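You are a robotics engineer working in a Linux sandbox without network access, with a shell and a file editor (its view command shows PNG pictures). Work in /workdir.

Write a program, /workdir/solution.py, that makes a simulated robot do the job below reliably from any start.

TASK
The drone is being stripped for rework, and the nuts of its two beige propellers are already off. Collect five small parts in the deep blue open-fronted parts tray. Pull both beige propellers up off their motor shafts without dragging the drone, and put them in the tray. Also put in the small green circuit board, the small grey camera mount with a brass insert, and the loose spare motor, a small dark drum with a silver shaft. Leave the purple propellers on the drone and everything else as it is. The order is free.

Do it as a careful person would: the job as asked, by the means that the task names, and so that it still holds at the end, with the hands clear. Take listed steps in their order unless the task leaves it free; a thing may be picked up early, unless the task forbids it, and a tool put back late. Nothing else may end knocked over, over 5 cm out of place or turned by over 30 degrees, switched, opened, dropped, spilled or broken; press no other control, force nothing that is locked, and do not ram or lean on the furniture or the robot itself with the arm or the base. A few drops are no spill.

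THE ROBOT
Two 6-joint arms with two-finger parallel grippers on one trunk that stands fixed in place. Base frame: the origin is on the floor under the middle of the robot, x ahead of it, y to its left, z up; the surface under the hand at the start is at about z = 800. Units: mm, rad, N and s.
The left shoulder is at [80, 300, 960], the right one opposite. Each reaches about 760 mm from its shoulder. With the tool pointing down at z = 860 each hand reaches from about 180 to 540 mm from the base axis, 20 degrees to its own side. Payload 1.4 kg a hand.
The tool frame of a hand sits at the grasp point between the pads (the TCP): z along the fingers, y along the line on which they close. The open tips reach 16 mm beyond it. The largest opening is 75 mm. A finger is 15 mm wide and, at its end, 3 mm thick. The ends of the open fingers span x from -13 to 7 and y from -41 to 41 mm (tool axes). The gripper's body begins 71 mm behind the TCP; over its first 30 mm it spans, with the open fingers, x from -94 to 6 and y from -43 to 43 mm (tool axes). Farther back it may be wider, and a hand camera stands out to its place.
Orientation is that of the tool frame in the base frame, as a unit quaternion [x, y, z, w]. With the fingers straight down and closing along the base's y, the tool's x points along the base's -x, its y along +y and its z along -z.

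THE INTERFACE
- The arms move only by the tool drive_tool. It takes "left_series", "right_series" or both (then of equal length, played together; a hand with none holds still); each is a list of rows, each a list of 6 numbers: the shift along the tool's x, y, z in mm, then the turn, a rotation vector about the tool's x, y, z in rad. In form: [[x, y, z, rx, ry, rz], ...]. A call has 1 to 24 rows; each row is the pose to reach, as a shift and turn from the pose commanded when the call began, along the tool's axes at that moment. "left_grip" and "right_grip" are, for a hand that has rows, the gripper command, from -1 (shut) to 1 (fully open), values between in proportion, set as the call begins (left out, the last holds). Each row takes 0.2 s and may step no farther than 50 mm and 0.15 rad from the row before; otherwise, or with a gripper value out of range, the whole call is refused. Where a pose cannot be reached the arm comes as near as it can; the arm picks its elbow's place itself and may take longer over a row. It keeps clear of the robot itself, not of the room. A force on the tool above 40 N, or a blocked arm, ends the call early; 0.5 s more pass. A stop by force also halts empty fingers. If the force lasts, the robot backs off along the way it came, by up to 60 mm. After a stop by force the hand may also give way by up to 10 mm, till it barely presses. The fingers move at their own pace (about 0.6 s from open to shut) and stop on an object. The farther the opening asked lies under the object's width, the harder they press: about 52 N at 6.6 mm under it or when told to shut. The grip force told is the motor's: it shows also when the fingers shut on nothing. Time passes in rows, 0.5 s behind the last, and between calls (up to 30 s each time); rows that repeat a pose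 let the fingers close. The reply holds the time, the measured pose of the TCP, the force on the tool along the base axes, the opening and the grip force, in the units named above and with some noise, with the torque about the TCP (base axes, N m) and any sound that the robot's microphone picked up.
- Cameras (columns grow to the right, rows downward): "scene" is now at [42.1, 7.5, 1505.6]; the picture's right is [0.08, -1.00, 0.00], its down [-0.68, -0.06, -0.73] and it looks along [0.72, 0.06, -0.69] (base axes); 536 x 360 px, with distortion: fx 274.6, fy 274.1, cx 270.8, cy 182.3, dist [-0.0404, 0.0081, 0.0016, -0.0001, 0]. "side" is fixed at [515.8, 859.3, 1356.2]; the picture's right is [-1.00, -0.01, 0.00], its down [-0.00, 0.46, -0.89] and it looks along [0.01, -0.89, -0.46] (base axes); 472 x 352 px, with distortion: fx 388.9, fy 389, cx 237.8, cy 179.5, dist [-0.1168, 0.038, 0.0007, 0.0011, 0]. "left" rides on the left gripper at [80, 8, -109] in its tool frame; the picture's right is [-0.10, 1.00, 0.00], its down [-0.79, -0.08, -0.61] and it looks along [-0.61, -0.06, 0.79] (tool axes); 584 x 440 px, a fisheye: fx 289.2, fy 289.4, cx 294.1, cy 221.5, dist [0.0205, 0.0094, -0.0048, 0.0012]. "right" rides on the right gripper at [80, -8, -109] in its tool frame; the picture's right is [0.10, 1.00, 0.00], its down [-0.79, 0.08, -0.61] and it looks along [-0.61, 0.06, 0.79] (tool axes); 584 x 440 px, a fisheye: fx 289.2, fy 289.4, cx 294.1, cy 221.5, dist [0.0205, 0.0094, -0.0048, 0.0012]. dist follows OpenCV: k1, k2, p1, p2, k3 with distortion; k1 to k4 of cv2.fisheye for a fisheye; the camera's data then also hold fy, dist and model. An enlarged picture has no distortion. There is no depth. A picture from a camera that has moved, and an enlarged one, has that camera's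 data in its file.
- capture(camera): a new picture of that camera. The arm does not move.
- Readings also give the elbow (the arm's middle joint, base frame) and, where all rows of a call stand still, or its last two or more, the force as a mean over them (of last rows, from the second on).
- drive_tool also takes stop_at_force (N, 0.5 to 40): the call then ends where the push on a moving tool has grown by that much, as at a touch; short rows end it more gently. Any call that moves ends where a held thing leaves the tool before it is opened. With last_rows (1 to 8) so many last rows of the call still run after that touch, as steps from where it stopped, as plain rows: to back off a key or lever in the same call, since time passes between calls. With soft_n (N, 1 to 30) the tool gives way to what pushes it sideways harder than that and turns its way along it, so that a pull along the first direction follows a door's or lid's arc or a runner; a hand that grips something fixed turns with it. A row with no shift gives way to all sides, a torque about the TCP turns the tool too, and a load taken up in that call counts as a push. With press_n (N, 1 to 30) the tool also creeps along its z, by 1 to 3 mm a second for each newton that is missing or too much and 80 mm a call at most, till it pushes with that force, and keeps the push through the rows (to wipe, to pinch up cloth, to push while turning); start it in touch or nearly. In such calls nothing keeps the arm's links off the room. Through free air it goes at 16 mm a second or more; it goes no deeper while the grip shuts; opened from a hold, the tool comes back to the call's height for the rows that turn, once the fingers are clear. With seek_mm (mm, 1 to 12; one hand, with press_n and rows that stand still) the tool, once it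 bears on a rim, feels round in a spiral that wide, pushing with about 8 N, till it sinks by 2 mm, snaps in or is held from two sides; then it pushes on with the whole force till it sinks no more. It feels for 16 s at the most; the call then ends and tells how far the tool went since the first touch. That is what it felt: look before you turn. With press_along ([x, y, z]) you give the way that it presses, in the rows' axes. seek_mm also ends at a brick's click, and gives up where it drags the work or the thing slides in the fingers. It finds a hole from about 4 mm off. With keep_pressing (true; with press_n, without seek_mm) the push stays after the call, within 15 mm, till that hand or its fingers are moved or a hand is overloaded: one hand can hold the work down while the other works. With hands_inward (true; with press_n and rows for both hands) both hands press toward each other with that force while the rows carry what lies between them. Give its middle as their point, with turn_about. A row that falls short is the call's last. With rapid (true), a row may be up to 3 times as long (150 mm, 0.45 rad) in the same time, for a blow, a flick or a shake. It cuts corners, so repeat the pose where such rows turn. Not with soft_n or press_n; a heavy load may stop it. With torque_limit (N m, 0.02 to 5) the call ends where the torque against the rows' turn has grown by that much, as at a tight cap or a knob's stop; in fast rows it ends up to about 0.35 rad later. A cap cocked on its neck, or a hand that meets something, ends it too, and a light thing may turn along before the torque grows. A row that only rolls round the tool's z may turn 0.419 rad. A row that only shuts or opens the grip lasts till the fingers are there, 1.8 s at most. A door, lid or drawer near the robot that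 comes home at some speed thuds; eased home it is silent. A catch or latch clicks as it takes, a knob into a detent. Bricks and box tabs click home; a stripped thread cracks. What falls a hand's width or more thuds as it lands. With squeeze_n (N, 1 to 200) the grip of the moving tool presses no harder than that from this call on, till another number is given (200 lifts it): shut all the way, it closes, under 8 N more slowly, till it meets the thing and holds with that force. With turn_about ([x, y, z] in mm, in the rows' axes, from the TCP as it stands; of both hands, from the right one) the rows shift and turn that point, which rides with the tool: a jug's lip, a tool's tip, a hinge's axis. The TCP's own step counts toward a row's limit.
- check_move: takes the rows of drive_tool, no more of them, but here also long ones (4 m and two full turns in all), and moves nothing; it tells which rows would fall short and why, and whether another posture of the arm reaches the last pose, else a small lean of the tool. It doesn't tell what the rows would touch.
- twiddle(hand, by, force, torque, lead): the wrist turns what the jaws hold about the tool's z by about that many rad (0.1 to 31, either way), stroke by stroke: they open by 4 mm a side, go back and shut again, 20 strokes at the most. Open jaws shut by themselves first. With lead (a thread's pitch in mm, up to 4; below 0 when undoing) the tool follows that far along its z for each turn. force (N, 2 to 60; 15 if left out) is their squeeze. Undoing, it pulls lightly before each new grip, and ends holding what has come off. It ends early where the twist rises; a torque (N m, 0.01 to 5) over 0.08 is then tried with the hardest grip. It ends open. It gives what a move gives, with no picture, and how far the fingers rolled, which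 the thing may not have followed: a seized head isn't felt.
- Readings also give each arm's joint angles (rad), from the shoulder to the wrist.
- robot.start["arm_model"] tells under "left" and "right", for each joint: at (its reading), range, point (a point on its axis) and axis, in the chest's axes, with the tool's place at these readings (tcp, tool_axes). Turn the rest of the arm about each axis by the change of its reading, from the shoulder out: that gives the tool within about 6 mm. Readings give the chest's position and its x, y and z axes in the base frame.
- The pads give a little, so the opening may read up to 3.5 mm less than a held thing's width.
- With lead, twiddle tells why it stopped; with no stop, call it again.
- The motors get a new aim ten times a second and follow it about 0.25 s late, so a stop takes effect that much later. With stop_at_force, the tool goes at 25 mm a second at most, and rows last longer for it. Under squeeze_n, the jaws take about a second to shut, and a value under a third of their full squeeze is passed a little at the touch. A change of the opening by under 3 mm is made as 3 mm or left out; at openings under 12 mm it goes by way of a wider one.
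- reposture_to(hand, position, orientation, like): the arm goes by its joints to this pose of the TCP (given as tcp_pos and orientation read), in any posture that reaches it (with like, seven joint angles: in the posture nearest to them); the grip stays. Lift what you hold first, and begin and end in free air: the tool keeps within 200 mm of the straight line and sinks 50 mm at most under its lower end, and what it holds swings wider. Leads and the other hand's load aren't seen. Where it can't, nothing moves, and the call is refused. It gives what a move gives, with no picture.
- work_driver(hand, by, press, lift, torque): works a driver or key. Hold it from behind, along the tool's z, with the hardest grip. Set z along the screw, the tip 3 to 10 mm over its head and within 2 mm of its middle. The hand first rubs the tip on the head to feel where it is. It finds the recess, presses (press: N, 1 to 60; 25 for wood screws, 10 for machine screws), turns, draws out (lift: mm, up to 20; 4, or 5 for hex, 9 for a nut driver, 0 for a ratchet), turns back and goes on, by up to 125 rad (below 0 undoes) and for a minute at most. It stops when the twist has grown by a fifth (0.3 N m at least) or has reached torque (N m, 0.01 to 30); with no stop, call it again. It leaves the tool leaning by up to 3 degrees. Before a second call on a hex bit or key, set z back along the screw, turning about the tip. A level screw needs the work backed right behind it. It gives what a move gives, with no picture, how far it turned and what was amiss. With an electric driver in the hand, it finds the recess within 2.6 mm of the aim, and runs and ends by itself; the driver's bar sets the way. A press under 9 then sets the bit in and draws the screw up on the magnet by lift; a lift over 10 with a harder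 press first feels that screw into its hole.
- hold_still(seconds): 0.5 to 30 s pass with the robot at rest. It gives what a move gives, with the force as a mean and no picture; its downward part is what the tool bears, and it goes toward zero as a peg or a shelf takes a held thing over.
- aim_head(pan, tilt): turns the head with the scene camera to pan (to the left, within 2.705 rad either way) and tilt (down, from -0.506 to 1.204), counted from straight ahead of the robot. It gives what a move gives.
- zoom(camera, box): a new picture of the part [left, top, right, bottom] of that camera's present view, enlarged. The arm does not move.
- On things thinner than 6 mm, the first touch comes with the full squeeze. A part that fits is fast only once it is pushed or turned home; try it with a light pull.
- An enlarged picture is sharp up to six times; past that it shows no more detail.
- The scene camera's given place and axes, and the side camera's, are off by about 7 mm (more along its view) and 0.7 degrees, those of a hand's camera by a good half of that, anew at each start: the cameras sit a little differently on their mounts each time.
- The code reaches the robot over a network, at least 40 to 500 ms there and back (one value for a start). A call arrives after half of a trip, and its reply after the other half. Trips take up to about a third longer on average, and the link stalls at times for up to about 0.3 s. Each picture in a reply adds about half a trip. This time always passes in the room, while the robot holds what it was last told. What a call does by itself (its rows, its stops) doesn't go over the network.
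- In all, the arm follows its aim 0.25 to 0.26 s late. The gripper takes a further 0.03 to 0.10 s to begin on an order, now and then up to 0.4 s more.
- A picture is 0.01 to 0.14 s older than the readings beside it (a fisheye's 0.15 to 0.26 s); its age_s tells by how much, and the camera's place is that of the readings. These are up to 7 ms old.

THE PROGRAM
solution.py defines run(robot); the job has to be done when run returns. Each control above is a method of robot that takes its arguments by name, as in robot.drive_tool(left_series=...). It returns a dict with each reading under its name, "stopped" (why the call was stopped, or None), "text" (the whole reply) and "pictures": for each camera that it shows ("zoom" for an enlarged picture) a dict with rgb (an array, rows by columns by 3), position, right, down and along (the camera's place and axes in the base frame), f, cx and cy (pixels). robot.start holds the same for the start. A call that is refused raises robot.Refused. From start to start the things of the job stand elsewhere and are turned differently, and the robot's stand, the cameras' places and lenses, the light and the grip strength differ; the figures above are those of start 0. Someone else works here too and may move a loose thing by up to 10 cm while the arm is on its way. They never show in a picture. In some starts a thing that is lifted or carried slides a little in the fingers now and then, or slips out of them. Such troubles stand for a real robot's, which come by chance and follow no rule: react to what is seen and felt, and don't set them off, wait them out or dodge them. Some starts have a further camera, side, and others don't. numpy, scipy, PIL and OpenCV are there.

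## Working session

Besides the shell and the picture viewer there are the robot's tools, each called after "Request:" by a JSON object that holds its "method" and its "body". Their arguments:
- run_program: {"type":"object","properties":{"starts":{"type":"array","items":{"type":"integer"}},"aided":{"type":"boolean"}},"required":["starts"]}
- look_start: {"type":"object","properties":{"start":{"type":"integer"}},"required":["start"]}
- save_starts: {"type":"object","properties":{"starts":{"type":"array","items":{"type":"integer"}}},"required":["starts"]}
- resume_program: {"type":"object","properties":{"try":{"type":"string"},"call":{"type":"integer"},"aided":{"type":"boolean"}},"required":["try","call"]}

Start 0 reads:
clock: 0.0
left_tcp_pos: [306.0, 300.4, 885.2]
left_orientation: [0.001, 1.0, -0.003, 0.001]
left_force: [0.1, -0.3, -0.4]
left_torque: [0.0, 0.01, 0.02]
left_gripper_width: 75.1
left_grasp_force: 0.0
left_joint angles: [-0.003, 0.138, 0.0, 2.063, 0.937, 1.566, -0.005]
left_elbow: [116.0, 299.8, 1222.1]
right_tcp_pos: [397.2, -300.4, 884.8]
right_orientation: [0.0, 1.0, 0.003, 0.0]
right_force: [-0.4, -0.9, -0.2]
right_torque: [-0.04, 0.01, 0.04]
right_gripper_width: 75.1
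right_grasp_force: 0.1
right_joint angles: [-0.005, 0.468, 0.0, 1.628, 1.045, 1.564, -0.003]
right_elbow: [199.0, -301.0, 1196.1]
chest position: [0.1, -0.0, 960.0]
chest axes: [[1.0, 0.0, 0.0], [0.0, 1.0, 0.0], [0.0, 0.0, 1.0]]
head pan, tilt: [0.086, 0.757]
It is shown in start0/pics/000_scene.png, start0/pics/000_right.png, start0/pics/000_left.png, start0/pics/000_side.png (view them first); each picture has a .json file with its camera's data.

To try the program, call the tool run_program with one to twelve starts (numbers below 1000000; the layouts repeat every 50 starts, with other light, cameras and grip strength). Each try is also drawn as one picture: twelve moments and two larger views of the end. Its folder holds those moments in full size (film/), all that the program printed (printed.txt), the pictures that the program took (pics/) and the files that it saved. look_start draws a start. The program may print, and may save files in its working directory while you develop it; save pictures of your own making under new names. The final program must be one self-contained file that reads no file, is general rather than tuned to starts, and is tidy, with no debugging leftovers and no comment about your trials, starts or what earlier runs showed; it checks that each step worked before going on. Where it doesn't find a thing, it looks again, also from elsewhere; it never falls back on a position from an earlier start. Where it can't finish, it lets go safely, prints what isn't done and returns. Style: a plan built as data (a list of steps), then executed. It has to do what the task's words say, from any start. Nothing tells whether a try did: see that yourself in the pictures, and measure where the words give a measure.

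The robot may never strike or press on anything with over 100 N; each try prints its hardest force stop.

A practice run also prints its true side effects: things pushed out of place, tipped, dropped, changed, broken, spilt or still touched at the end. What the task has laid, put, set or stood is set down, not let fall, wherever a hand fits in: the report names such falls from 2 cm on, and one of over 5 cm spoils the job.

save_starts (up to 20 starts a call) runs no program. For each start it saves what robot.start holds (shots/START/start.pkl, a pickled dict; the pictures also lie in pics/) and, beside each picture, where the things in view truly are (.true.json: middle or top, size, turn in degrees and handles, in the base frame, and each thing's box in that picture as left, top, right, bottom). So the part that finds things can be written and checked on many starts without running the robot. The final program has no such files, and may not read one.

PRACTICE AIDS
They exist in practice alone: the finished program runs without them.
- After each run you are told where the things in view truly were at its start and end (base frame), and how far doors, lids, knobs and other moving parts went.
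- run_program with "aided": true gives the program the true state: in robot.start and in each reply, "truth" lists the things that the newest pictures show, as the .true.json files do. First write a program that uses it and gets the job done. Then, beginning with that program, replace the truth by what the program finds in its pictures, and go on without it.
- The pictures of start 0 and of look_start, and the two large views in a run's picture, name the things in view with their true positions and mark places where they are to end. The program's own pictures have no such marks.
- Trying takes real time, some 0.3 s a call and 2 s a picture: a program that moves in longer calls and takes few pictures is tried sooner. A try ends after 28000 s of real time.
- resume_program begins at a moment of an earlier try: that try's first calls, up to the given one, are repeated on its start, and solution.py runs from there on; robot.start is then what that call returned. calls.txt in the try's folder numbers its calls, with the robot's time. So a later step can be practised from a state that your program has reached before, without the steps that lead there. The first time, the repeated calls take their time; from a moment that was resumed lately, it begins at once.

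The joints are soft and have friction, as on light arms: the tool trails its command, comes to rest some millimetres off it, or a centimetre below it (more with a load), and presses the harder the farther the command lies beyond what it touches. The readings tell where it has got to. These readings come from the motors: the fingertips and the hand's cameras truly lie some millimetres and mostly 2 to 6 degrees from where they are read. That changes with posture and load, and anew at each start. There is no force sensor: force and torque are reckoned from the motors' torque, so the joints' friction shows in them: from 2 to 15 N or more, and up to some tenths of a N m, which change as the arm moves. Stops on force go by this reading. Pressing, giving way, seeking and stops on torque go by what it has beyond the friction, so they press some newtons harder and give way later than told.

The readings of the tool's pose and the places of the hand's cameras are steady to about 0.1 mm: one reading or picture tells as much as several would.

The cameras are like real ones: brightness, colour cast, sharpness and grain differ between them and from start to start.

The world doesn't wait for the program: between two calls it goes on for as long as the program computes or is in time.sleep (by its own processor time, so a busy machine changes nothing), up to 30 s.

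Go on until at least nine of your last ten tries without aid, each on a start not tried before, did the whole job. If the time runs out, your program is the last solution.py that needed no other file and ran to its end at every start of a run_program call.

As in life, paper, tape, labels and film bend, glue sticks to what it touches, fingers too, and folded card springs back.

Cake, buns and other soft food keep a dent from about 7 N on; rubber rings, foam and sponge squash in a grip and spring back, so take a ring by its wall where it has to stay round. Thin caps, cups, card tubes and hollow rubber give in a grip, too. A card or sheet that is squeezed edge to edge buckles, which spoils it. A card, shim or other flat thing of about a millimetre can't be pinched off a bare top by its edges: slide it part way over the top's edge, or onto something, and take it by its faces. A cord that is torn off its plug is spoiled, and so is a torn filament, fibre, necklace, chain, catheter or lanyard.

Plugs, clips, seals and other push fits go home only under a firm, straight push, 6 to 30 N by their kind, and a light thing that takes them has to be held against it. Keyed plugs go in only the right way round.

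```bash
cd /workdir; ls -laR . | head -60; nproc; free -g; python3 -V; python3 -c "import cv2, scipy, numpy; print(cv2.__version__, scipy.__version__, numpy.__version__)"; pip list 2>/dev/null
```

```text
.:
total 16
drwxr-xr-x  4 agent agent 4096 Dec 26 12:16 .
drwxr-xr-x 22 root  root  4096 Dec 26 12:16 ..
drwxr-xr-x  2 agent agent 4096 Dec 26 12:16 pics
drwxr-xr-x  3 agent agent 4096 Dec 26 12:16 start0

./pics:
total 8
drwxr-xr-x 2 agent agent 4096 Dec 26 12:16 .
drwxr-xr-x 4 agent agent 4096 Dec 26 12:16 ..

./start0:
total 12
drwxr-xr-x 3 agent agent 4096 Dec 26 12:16 .
drwxr-xr-x 4 agent agent 4096 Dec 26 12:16 ..
drwxr-xr-x 2 agent agent 4096 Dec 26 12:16 pics

./start0/pics:
total 1280
drwxr-xr-x 2 agent agent   4096 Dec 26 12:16 .
drwxr-xr-x 3 agent agent   4096 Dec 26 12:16 ..
-rw-r--r-- 1 agent agent    270 Jan  1  1970 000_left.json
-rw-r--r-- 1 agent agent 340230 Jan  1  1970 000_left.png
-rw-r--r-- 1 agent agent    268 Jan  1  1970 000_right.json
-rw-r--r-- 1 agent agent 368993 Jan  1  1970 000_right.png
-rw-r--r-- 1 agent agent    272 Jan  1  1970 000_scene.json
-rw-r--r-- 1 agent agent 293118 Jan  1  1970 000_scene.png
-rw-r--r-- 1 agent agent    274 Jan  1  1970 000_side.json
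-rw-r--r-- 1 agent agent 272855 Jan  1  1970 000_side.png
2
               total        used        free      shared  buff/cache   available
Mem:               3           0           3           0           0           3
Swap:              0           0           0
Python 3.13.15
4.12.0 1.16.1 2.3.5
```

View /workdir/start0/pics/000_scene.png

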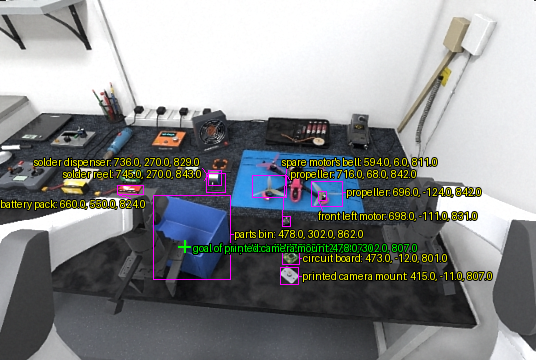

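View /workdir/start0/pics/000_right.png

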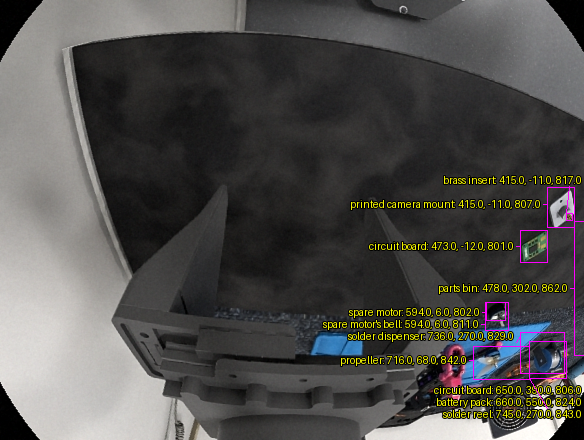

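View /workdir/start0/pics/000_left.png

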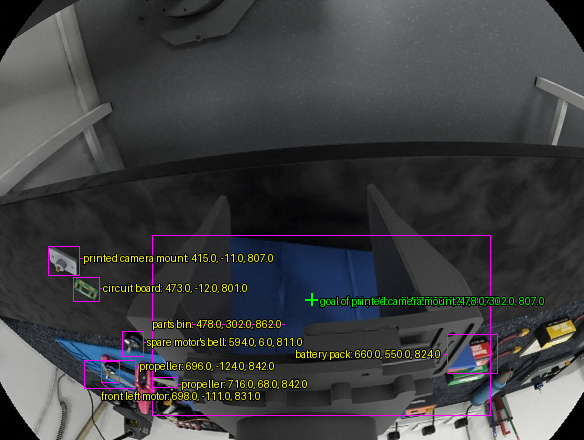

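View /workdir/start0/pics/000_side.png

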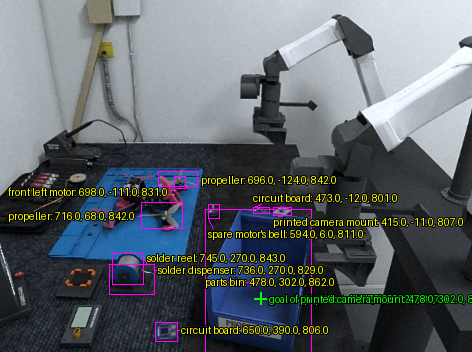

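Request:
{"method": "save_starts", "body": {"starts": [0,1,2,3,4,5,6,7,8,9,10,11,12,13,14,15,16,17,18,19]}}

```text
shots/0: start.pkl, pics/000_scene.true.json, pics/000_right.true.json, pics/000_left.true.json, pics/000_side.true.json
shots/1: start.pkl, pics/000_scene.true.json, pics/000_right.true.json, pics/000_left.true.json, pics/000_side.true.json
shots/2: start.pkl, pics/000_scene.true.json, pics/000_right.true.json, pics/000_left.true.json, pics/000_side.true.json
shots/3: start.pkl, pics/000_scene.true.json, pics/000_right.true.json, pics/000_left.true.json, pics/000_side.true.json
shots/4: start.pkl, pics/000_scene.true.json, pics/000_right.true.json, pics/000_left.true.json, pics/000_side.true.json
shots/5: start.pkl, pics/000_scene.true.json, pics/000_right.true.json, pics/000_left.true.json, pics/000_side.true.json
shots/6: start.pkl, pics/000_scene.true.json, pics/000_right.true.json, pics/000_left.true.json, pics/000_side.true.json
shots/7: start.pkl, pics/000_scene.true.json, pics/000_right.true.json, pics/000_left.true.json, pics/000_side.true.json
shots/8: start.pkl, pics/000_scene.true.json, pics/000_right.true.json, pics/000_left.true.json, pics/000_side.true.json
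shots/9: start.pkl, pics/000_scene.true.json, pics/000_right.true.json, pics/000_left.true.json, pics/000_side.true.json
shots/10: start.pkl, pics/000_scene.true.json, pics/000_right.true.json, pics/000_left.true.json, pics/000_side.true.json
shots/11: start.pkl, pics/000_scene.true.json, pics/000_right.true.json, pics/000_left.true.json, pics/000_side.true.json
shots/12: start.pkl, pics/000_scene.true.json, pics/000_right.true.json, pics/000_left.true.json, pics/000_side.true.json
shots/13: start.pkl, pics/000_scene.true.json, pics/000_right.true.json, pics/000_left.true.json, pics/000_side.true.json
shots/14: start.pkl, pics/000_scene.true.json, pics/000_right.true.json, pics/000_left.true.json, pics/000_side.true.json
shots/15: start.pkl, pics/000_scene.true.json, pics/000_right.true.json, pics/000_left.true.json, pics/000_side.true.json
shots/16: start.pkl, pics/000_scene.true.json, pics/000_right.true.json, pics/000_left.true.json, pics/000_side.true.json
shots/17: start.pkl, pics/000_scene.true.json, pics/000_right.true.json, pics/000_left.true.json, pics/000_side.true.json
shots/18: start.pkl, pics/000_scene.true.json, pics/000_right.true.json, pics/000_left.true.json, pics/000_side.true.json
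shots/19: start.pkl, pics/000_scene.true.json, pics/000_right.true.json, pics/000_left.true.json, pics/000_side.true.json
```

```bash
cd /workdir; cat start0/pics/*.json; ls -R . | head -60
```

```text
{"position": [225.2, 308.3, 994.3], "right": [0.0996, 0.995, -0.0028], "down": [0.7853, -0.0769, 0.6143], "along": [0.6111, -0.0633, -0.789], "f": 289.2, "cx": 294.1, "cy": 221.5, "fy": 289.4, "dist": [0.0205, 0.0094, -0.0048, 0.0012], "model": "fisheye", "age_s": 0.19}{"position": [316.8, -308.9, 994.1], "right": [-0.096, 0.9953, 0.0097], "down": [0.787, 0.07, 0.6129], "along": [0.6094, 0.0664, -0.7901], "f": 289.2, "cx": 294.1, "cy": 221.5, "fy": 289.4, "dist": [0.0205, 0.0094, -0.0048, 0.0012], "model": "fisheye", "age_s": 0.258}{"position": [42.1, 7.5, 1505.6], "right": [0.0849, -0.9964, 0.0], "down": [-0.6849, -0.0583, -0.7263], "along": [0.7237, 0.0616, -0.6874], "f": 274.6, "cx": 270.8, "cy": 182.3, "fy": 274.1, "dist": [-0.0404, 0.0081, 0.0016, -0.0001, 0], "model": "radial", "age_s": 0.133}{"position": [515.8, 859.3, 1356.2], "right": [-0.9999, -0.0102, 0.0], "down": [-0.0047, 0.4605, -0.8876], "along": [0.0091, -0.8876, -0.4606], "f": 388.9, "cx": 237.8, "cy": 179.5, "fy": 389.0, "dist": [-0.1168, 0.038, 0.0007, 0.0011, 0], "model": "radial", "age_s": 0.116}.:
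pics
shots
start0

./pics:

./shots:
0
1
10
11
12
13
14
15
16
17
18
19
2
3
4
5
6
7
8
9

./shots/0:
pics
start.pkl

./shots/0/pics:
000_left.json
000_left.png
000_left.true.json
000_right.json
000_right.png
000_right.true.json
000_scene.json
000_scene.png
000_scene.true.json
000_side.json
000_side.png
000_side.true.json

./shots/1:
pics
start.pkl

./shots/1/pics:
000_left.json
000_left.png
000_left.true.json
000_right.json
000_right.png
000_right.true.json
000_scene.json
000_scene.png
```

```bash
cd /workdir; cat shots/0/pics/000_scene.true.json; echo; python3 -c "
import pickle
s=pickle.load(open('shots/0/start.pkl','rb'))
for k,v in s.items():
    if k=='pictures':
        for c,p in v.items(): print(c,{a:(b if a!='rgb' else b.shape) for a,b in p.items()})
    else: print(k,repr(v))
"
```

```text
{"time_s": 0.0, "things": [{"name": "propeller", "centre": [716.0, 68.0, 842.0], "size": [114.0, 104.0, 7.0], "yaw": -90.0, "tilt": 0, "foot_top_z": [838.0, 845.0], "box": [252, 175, 286, 197]}, {"name": "parts bin", "centre": [478.0, 302.0, 862.0], "size": [150.0, 235.0, 125.0], "yaw": 167.0, "tilt": 0, "foot_top_z": [800.0, 925.0], "handles": [[504.0, 413.0, 865.0]], "box": [153, 195, 230, 279]}, {"name": "propeller", "centre": [696.0, -124.0, 842.0], "size": [102.0, 114.0, 7.0], "yaw": -90.0, "tilt": 0, "foot_top_z": [838.0, 845.0], "box": [311, 181, 342, 206]}, {"name": "spare motor", "centre": [594.0, 6.0, 802.0], "size": [26.0, 26.0, 3.0], "yaw": -168.0, "tilt": 0, "foot_top_z": [800.0, 803.0]}, {"name": "circuit board", "centre": [473.0, -12.0, 801.0], "size": [36.0, 36.0, 3.0], "yaw": -137.0, "tilt": 0, "foot_top_z": [800.0, 803.0], "box": [282, 250, 299, 264]}, {"name": "printed camera mount", "centre": [415.0, -11.0, 807.0], "size": [44.0, 32.0, 14.0], "yaw": 52.0,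 "tilt": 0, "foot_top_z": [800.0, 814.0], "box": [280, 267, 298, 284]}, {"name": "brass insert", "centre": [415.0, -11.0, 817.0], "moves": "slides", "axis": [0.0, 0.0, -1.0], "now": 0.0, "shut_open": [0.0, 5.0]}, {"name": "front left motor", "centre": [698.0, -111.0, 831.0], "handles": [[698.0, -111.0, 830.0]], "moves": "turns", "axis": [0.0, 0.0, 1.0], "pivot": [698.0, -111.0, 824.0], "now": 0.0, "shut_open": [0.0, 360.0], "box": [318, 191, 326, 200]}, {"name": "circuit board", "centre": [650.0, 390.0, 806.0], "size": [36.0, 36.0, 3.0], "yaw": -82.0, "tilt": 0, "foot_top_z": [805.0, 808.0]}, {"name": "spare motor's bell", "centre": [594.0, 6.0, 811.0], "moves": "turns", "axis": [0.0, 0.0, 1.0], "pivot": [594.0, 6.0, 804.0], "now": -0.0, "shut_open": [0.0, 360.0], "box": [282, 216, 290, 226]}, {"name": "battery pack", "centre": [660.0, 550.0, 824.0], "size": [76.0, 38.0, 39.0], "yaw": -90.0, "tilt": 0, "foot_top_z": [805.0, 844.0], "box": [117, 185, 143, 194]}, {"name": "solder reel", "centre": [745.0, 270.0, 843.0], "moves": "turns", "axis": [0.0, -1.0, 0.0], "pivot": [745.0, 270.0, 843.0], "now": -0.0, "shut_open": [0.0, 360.0], "box": [208, 170, 221, 185]}, {"name": "solder dispenser", "centre": [736.0, 270.0, 829.0], "size": [60.0, 87.0, 48.0], "yaw": -90.0, "tilt": 0, "foot_top_z": [805.0, 853.0], "box": [206, 173, 225, 192]}]}
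stopped None
text 'clock: 0.0\nleft_tcp_pos: [306.0, 300.4, 885.2]\nleft_orientation: [0.001, 1.0, -0.003, 0.001]\nleft_force: [0.1, -0.3, -0.4]\nleft_torque: [0.0, 0.01, 0.02]\nleft_gripper_width: 75.1\nleft_grasp_force: 0.0\nleft_joint angles: [-0.003, 0.138, 0.0, 2.063, 0.937, 1.566, -0.005]\nleft_elbow: [116.0, 299.8, 1222.1]\nright_tcp_pos: [397.2, -300.4, 884.8]\nright_orientation: [0.0, 1.0, 0.003, 0.0]\nright_force: [-0.4, -0.9, -0.2]\nright_torque: [-0.04, 0.01, 0.04]\nright_gripper_width: 75.1\nright_grasp_force: 0.1\nright_joint angles: [-0.005, 0.468, 0.0, 1.628, 1.045, 1.564, -0.003]\nright_elbow: [199.0, -301.0, 1196.1]\nchest position: [0.1, -0.0, 960.0]\nchest axes: [[1.0, 0.0, 0.0], [0.0, 1.0, 0.0], [0.0, 0.0, 1.0]]\nhead pan, tilt: [0.086, 0.757]'
clock 0.0
left_tcp_pos [306.0, 300.4, 885.2]
left_orientation [0.001, 1.0, -0.003, 0.001]
left_force [0.1, -0.3, -0.4]
left_torque [0.0, 0.01, 0.02]
left_gripper_width 75.1
left_grasp_force 0.0
left_joint angles [-0.003, 0.138, 0.0, 2.063, 0.937, 1.566, -0.005]
left_elbow [116.0, 299.8, 1222.1]
right_tcp_pos [397.2, -300.4, 884.8]
right_orientation [0.0, 1.0, 0.003, 0.0]
right_force [-0.4, -0.9, -0.2]
right_torque [-0.04, 0.01, 0.04]
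right_gripper_width 75.1
right_grasp_force 0.1
right_joint angles [-0.005, 0.468, 0.0, 1.628, 1.045, 1.564, -0.003]
right_elbow [199.0, -301.0, 1196.1]
chest position [0.1, -0.0, 960.0]
chest axes [[1.0, 0.0, 0.0], [0.0, 1.0, 0.0], [0.0, 0.0, 1.0]]
head pan, tilt [0.086, 0.757]
scene {'position': array([  42.1,    7.5, 1505.6]), 'right': array([ 0.0849, -0.9964,  0.    ]), 'down': array([-0.6849, -0.0583, -0.7263]), 'along': array([ 0.7237,  0.0616, -0.6874]), 'f': 274.6, 'cx': 270.8, 'cy': 182.3, 'fy': 274.1, 'dist': array([-0.0404,  0.0081,  0.0016, -0.0001,  0.    ]), 'model': 'radial', 'age_s': 0.133, 'rgb': (360, 536, 3)}
right {'position': array([ 316.8, -308.9,  994.1]), 'right': array([-0.096 ,  0.9953,  0.0097]), 'down': array([0.787 , 0.07  , 0.6129]), 'along': array([ 0.6094,  0.0664, -0.7901]), 'f': 289.2, 'cx': 294.1, 'cy': 221.5, 'fy': 289.4, 'dist': array([ 0.0205,  0.0094, -0.0048,  0.0012]), 'model': 'fisheye', 'age_s': 0.258, 'rgb': (440, 584, 3)}
left {'position': array([225.2, 308.3, 994.3]), 'right': array([ 0.0996,  0.995 , -0.0028]), 'down': array([ 0.7853, -0.0769,  0.6143]), 'along': array([ 0.6111, -0.0633, -0.789 ]), 'f': 289.2, 'cx': 294.1, 'cy': 221.5, 'fy': 289.4, 'dist': array([ 0.0205,  0.0094, -0.0048,  0.0012]), 'model': 'fisheye', 'age_s': 0.19, 'rgb': (440, 584, 3)}
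side {'position': array([ 515.8,  859.3, 1356.2]), 'right': array([-0.9999, -0.0102,  0.    ]), 'down': array([-0.0047,  0.4605, -0.8876]), 'along': array([ 0.0091, -0.8876, -0.4606]), 'f': 388.9, 'cx': 237.8, 'cy': 179.5, 'fy': 389.0, 'dist': array([-0.1168,  0.038 ,  0.0007,  0.0011,  0.    ]), 'model': 'radial', 'age_s': 0.116, 'rgb': (352, 472, 3)}
arm_model {'left': {'at': [-0.00419, 0.13753, 0.0, 2.06368, 0.93794, 1.56539, -0.00593], 'range': [[-2.58309, 3.01942], [-1.53589, 2.05949], [0.0, 0.0], [0.03491, 3.05433], [-1.53589, 1.53589], [0.03491, 3.10669], [-2.05949, 2.05949]], 'point': [[60.0, 300.0, -40.9], [80.0, 300.1, 0.0], [80.0, 300.1, 0.0], [116.2, 300.2, 261.5], [349.5, 301.2, 165.5], [389.1, 301.4, 91.6], [349.7, 301.0, 56.2]], 'axis': [[0.0, 0.0, -1.0], [-0.0041, 1.0, 0.0], [0.0, 0.0, 0.0], [-0.0041, 1.0, 0.0], [-0.0041, 1.0, 0.0], [1.0, 0.0041, 0.0024], [-0.0024, 0.0054, 1.0]], 'slides': [False, False, False, False, False, False, False], 'tcp': [306.1, 300.4, -74.9], 'tool_axes': [[-1.0, 0.0018, -0.0025], [0.0018, 1.0, -0.0054], [0.0024, -0.0054, -1.0]]}, 'right': {'at': [-0.00471, 0.46688, 0.0, 1.62839, 1.04615, 1.56364, -0.00384], 'range': [[-2.58309, 3.01942], [-1.53589, 2.05949], [0.0, 0.0], [0.03491, 3.05433], [-1.53589, 1.53589], [0.03491, 3.10669], [-2.05949, 2.05949]], 'point': [[60.0, -300.0, -40.9], [80.0, -300.1, 0.0], [80.0, -300.1, 0.0], [198.8, -300.6, 235.7], [440.9, -301.8, 165.0], [480.5, -302.0, 91.0], [441.0, -301.6, 55.7]], 'axis': [[0.0, 0.0, 1.0], [0.0047, 1.0, 0.0], [0.0, 0.0, 0.0], [0.0047, 1.0, 0.0], [0.0047, 1.0, 0.0], [-1.0, 0.0047, -0.0001], [0.0001, 0.0071, -1.0]], 'slides': [False, False, False, False, False, False, False], 'tcp': [397.0, -300.6, -75.3], 'tool_axes': [[-1.0, 0.0008, -0.0001], [0.0008, 1.0, 0.0071], [0.0001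, 0.0071, -1.0]]}}
```

Request:
{"method": "save_starts", "body": {"starts": [20,21,22,23,24,25,26,27,28,29]}}

```text
shots/20: start.pkl, pics/000_scene.true.json, pics/000_right.true.json, pics/000_left.true.json, pics/000_side.true.json
shots/21: start.pkl, pics/000_scene.true.json, pics/000_right.true.json, pics/000_left.true.json, pics/000_side.true.json
shots/22: start.pkl, pics/000_scene.true.json, pics/000_right.true.json, pics/000_left.true.json, pics/000_side.true.json
shots/23: start.pkl, pics/000_scene.true.json, pics/000_right.true.json, pics/000_left.true.json, pics/000_side.true.json
shots/24: start.pkl, pics/000_scene.true.json, pics/000_right.true.json, pics/000_left.true.json, pics/000_side.true.json
shots/25: start.pkl, pics/000_scene.true.json, pics/000_right.true.json, pics/000_left.true.json, pics/000_side.true.json
shots/26: start.pkl, pics/000_scene.true.json, pics/000_right.true.json, pics/000_left.true.json, pics/000_side.true.json
shots/27: start.pkl, pics/000_scene.true.json, pics/000_right.true.json, pics/000_left.true.json, pics/000_side.true.json
shots/28: start.pkl, pics/000_scene.true.json, pics/000_right.true.json, pics/000_left.true.json, pics/000_side.true.json
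start 29: the simulator could not run this start; take another
```

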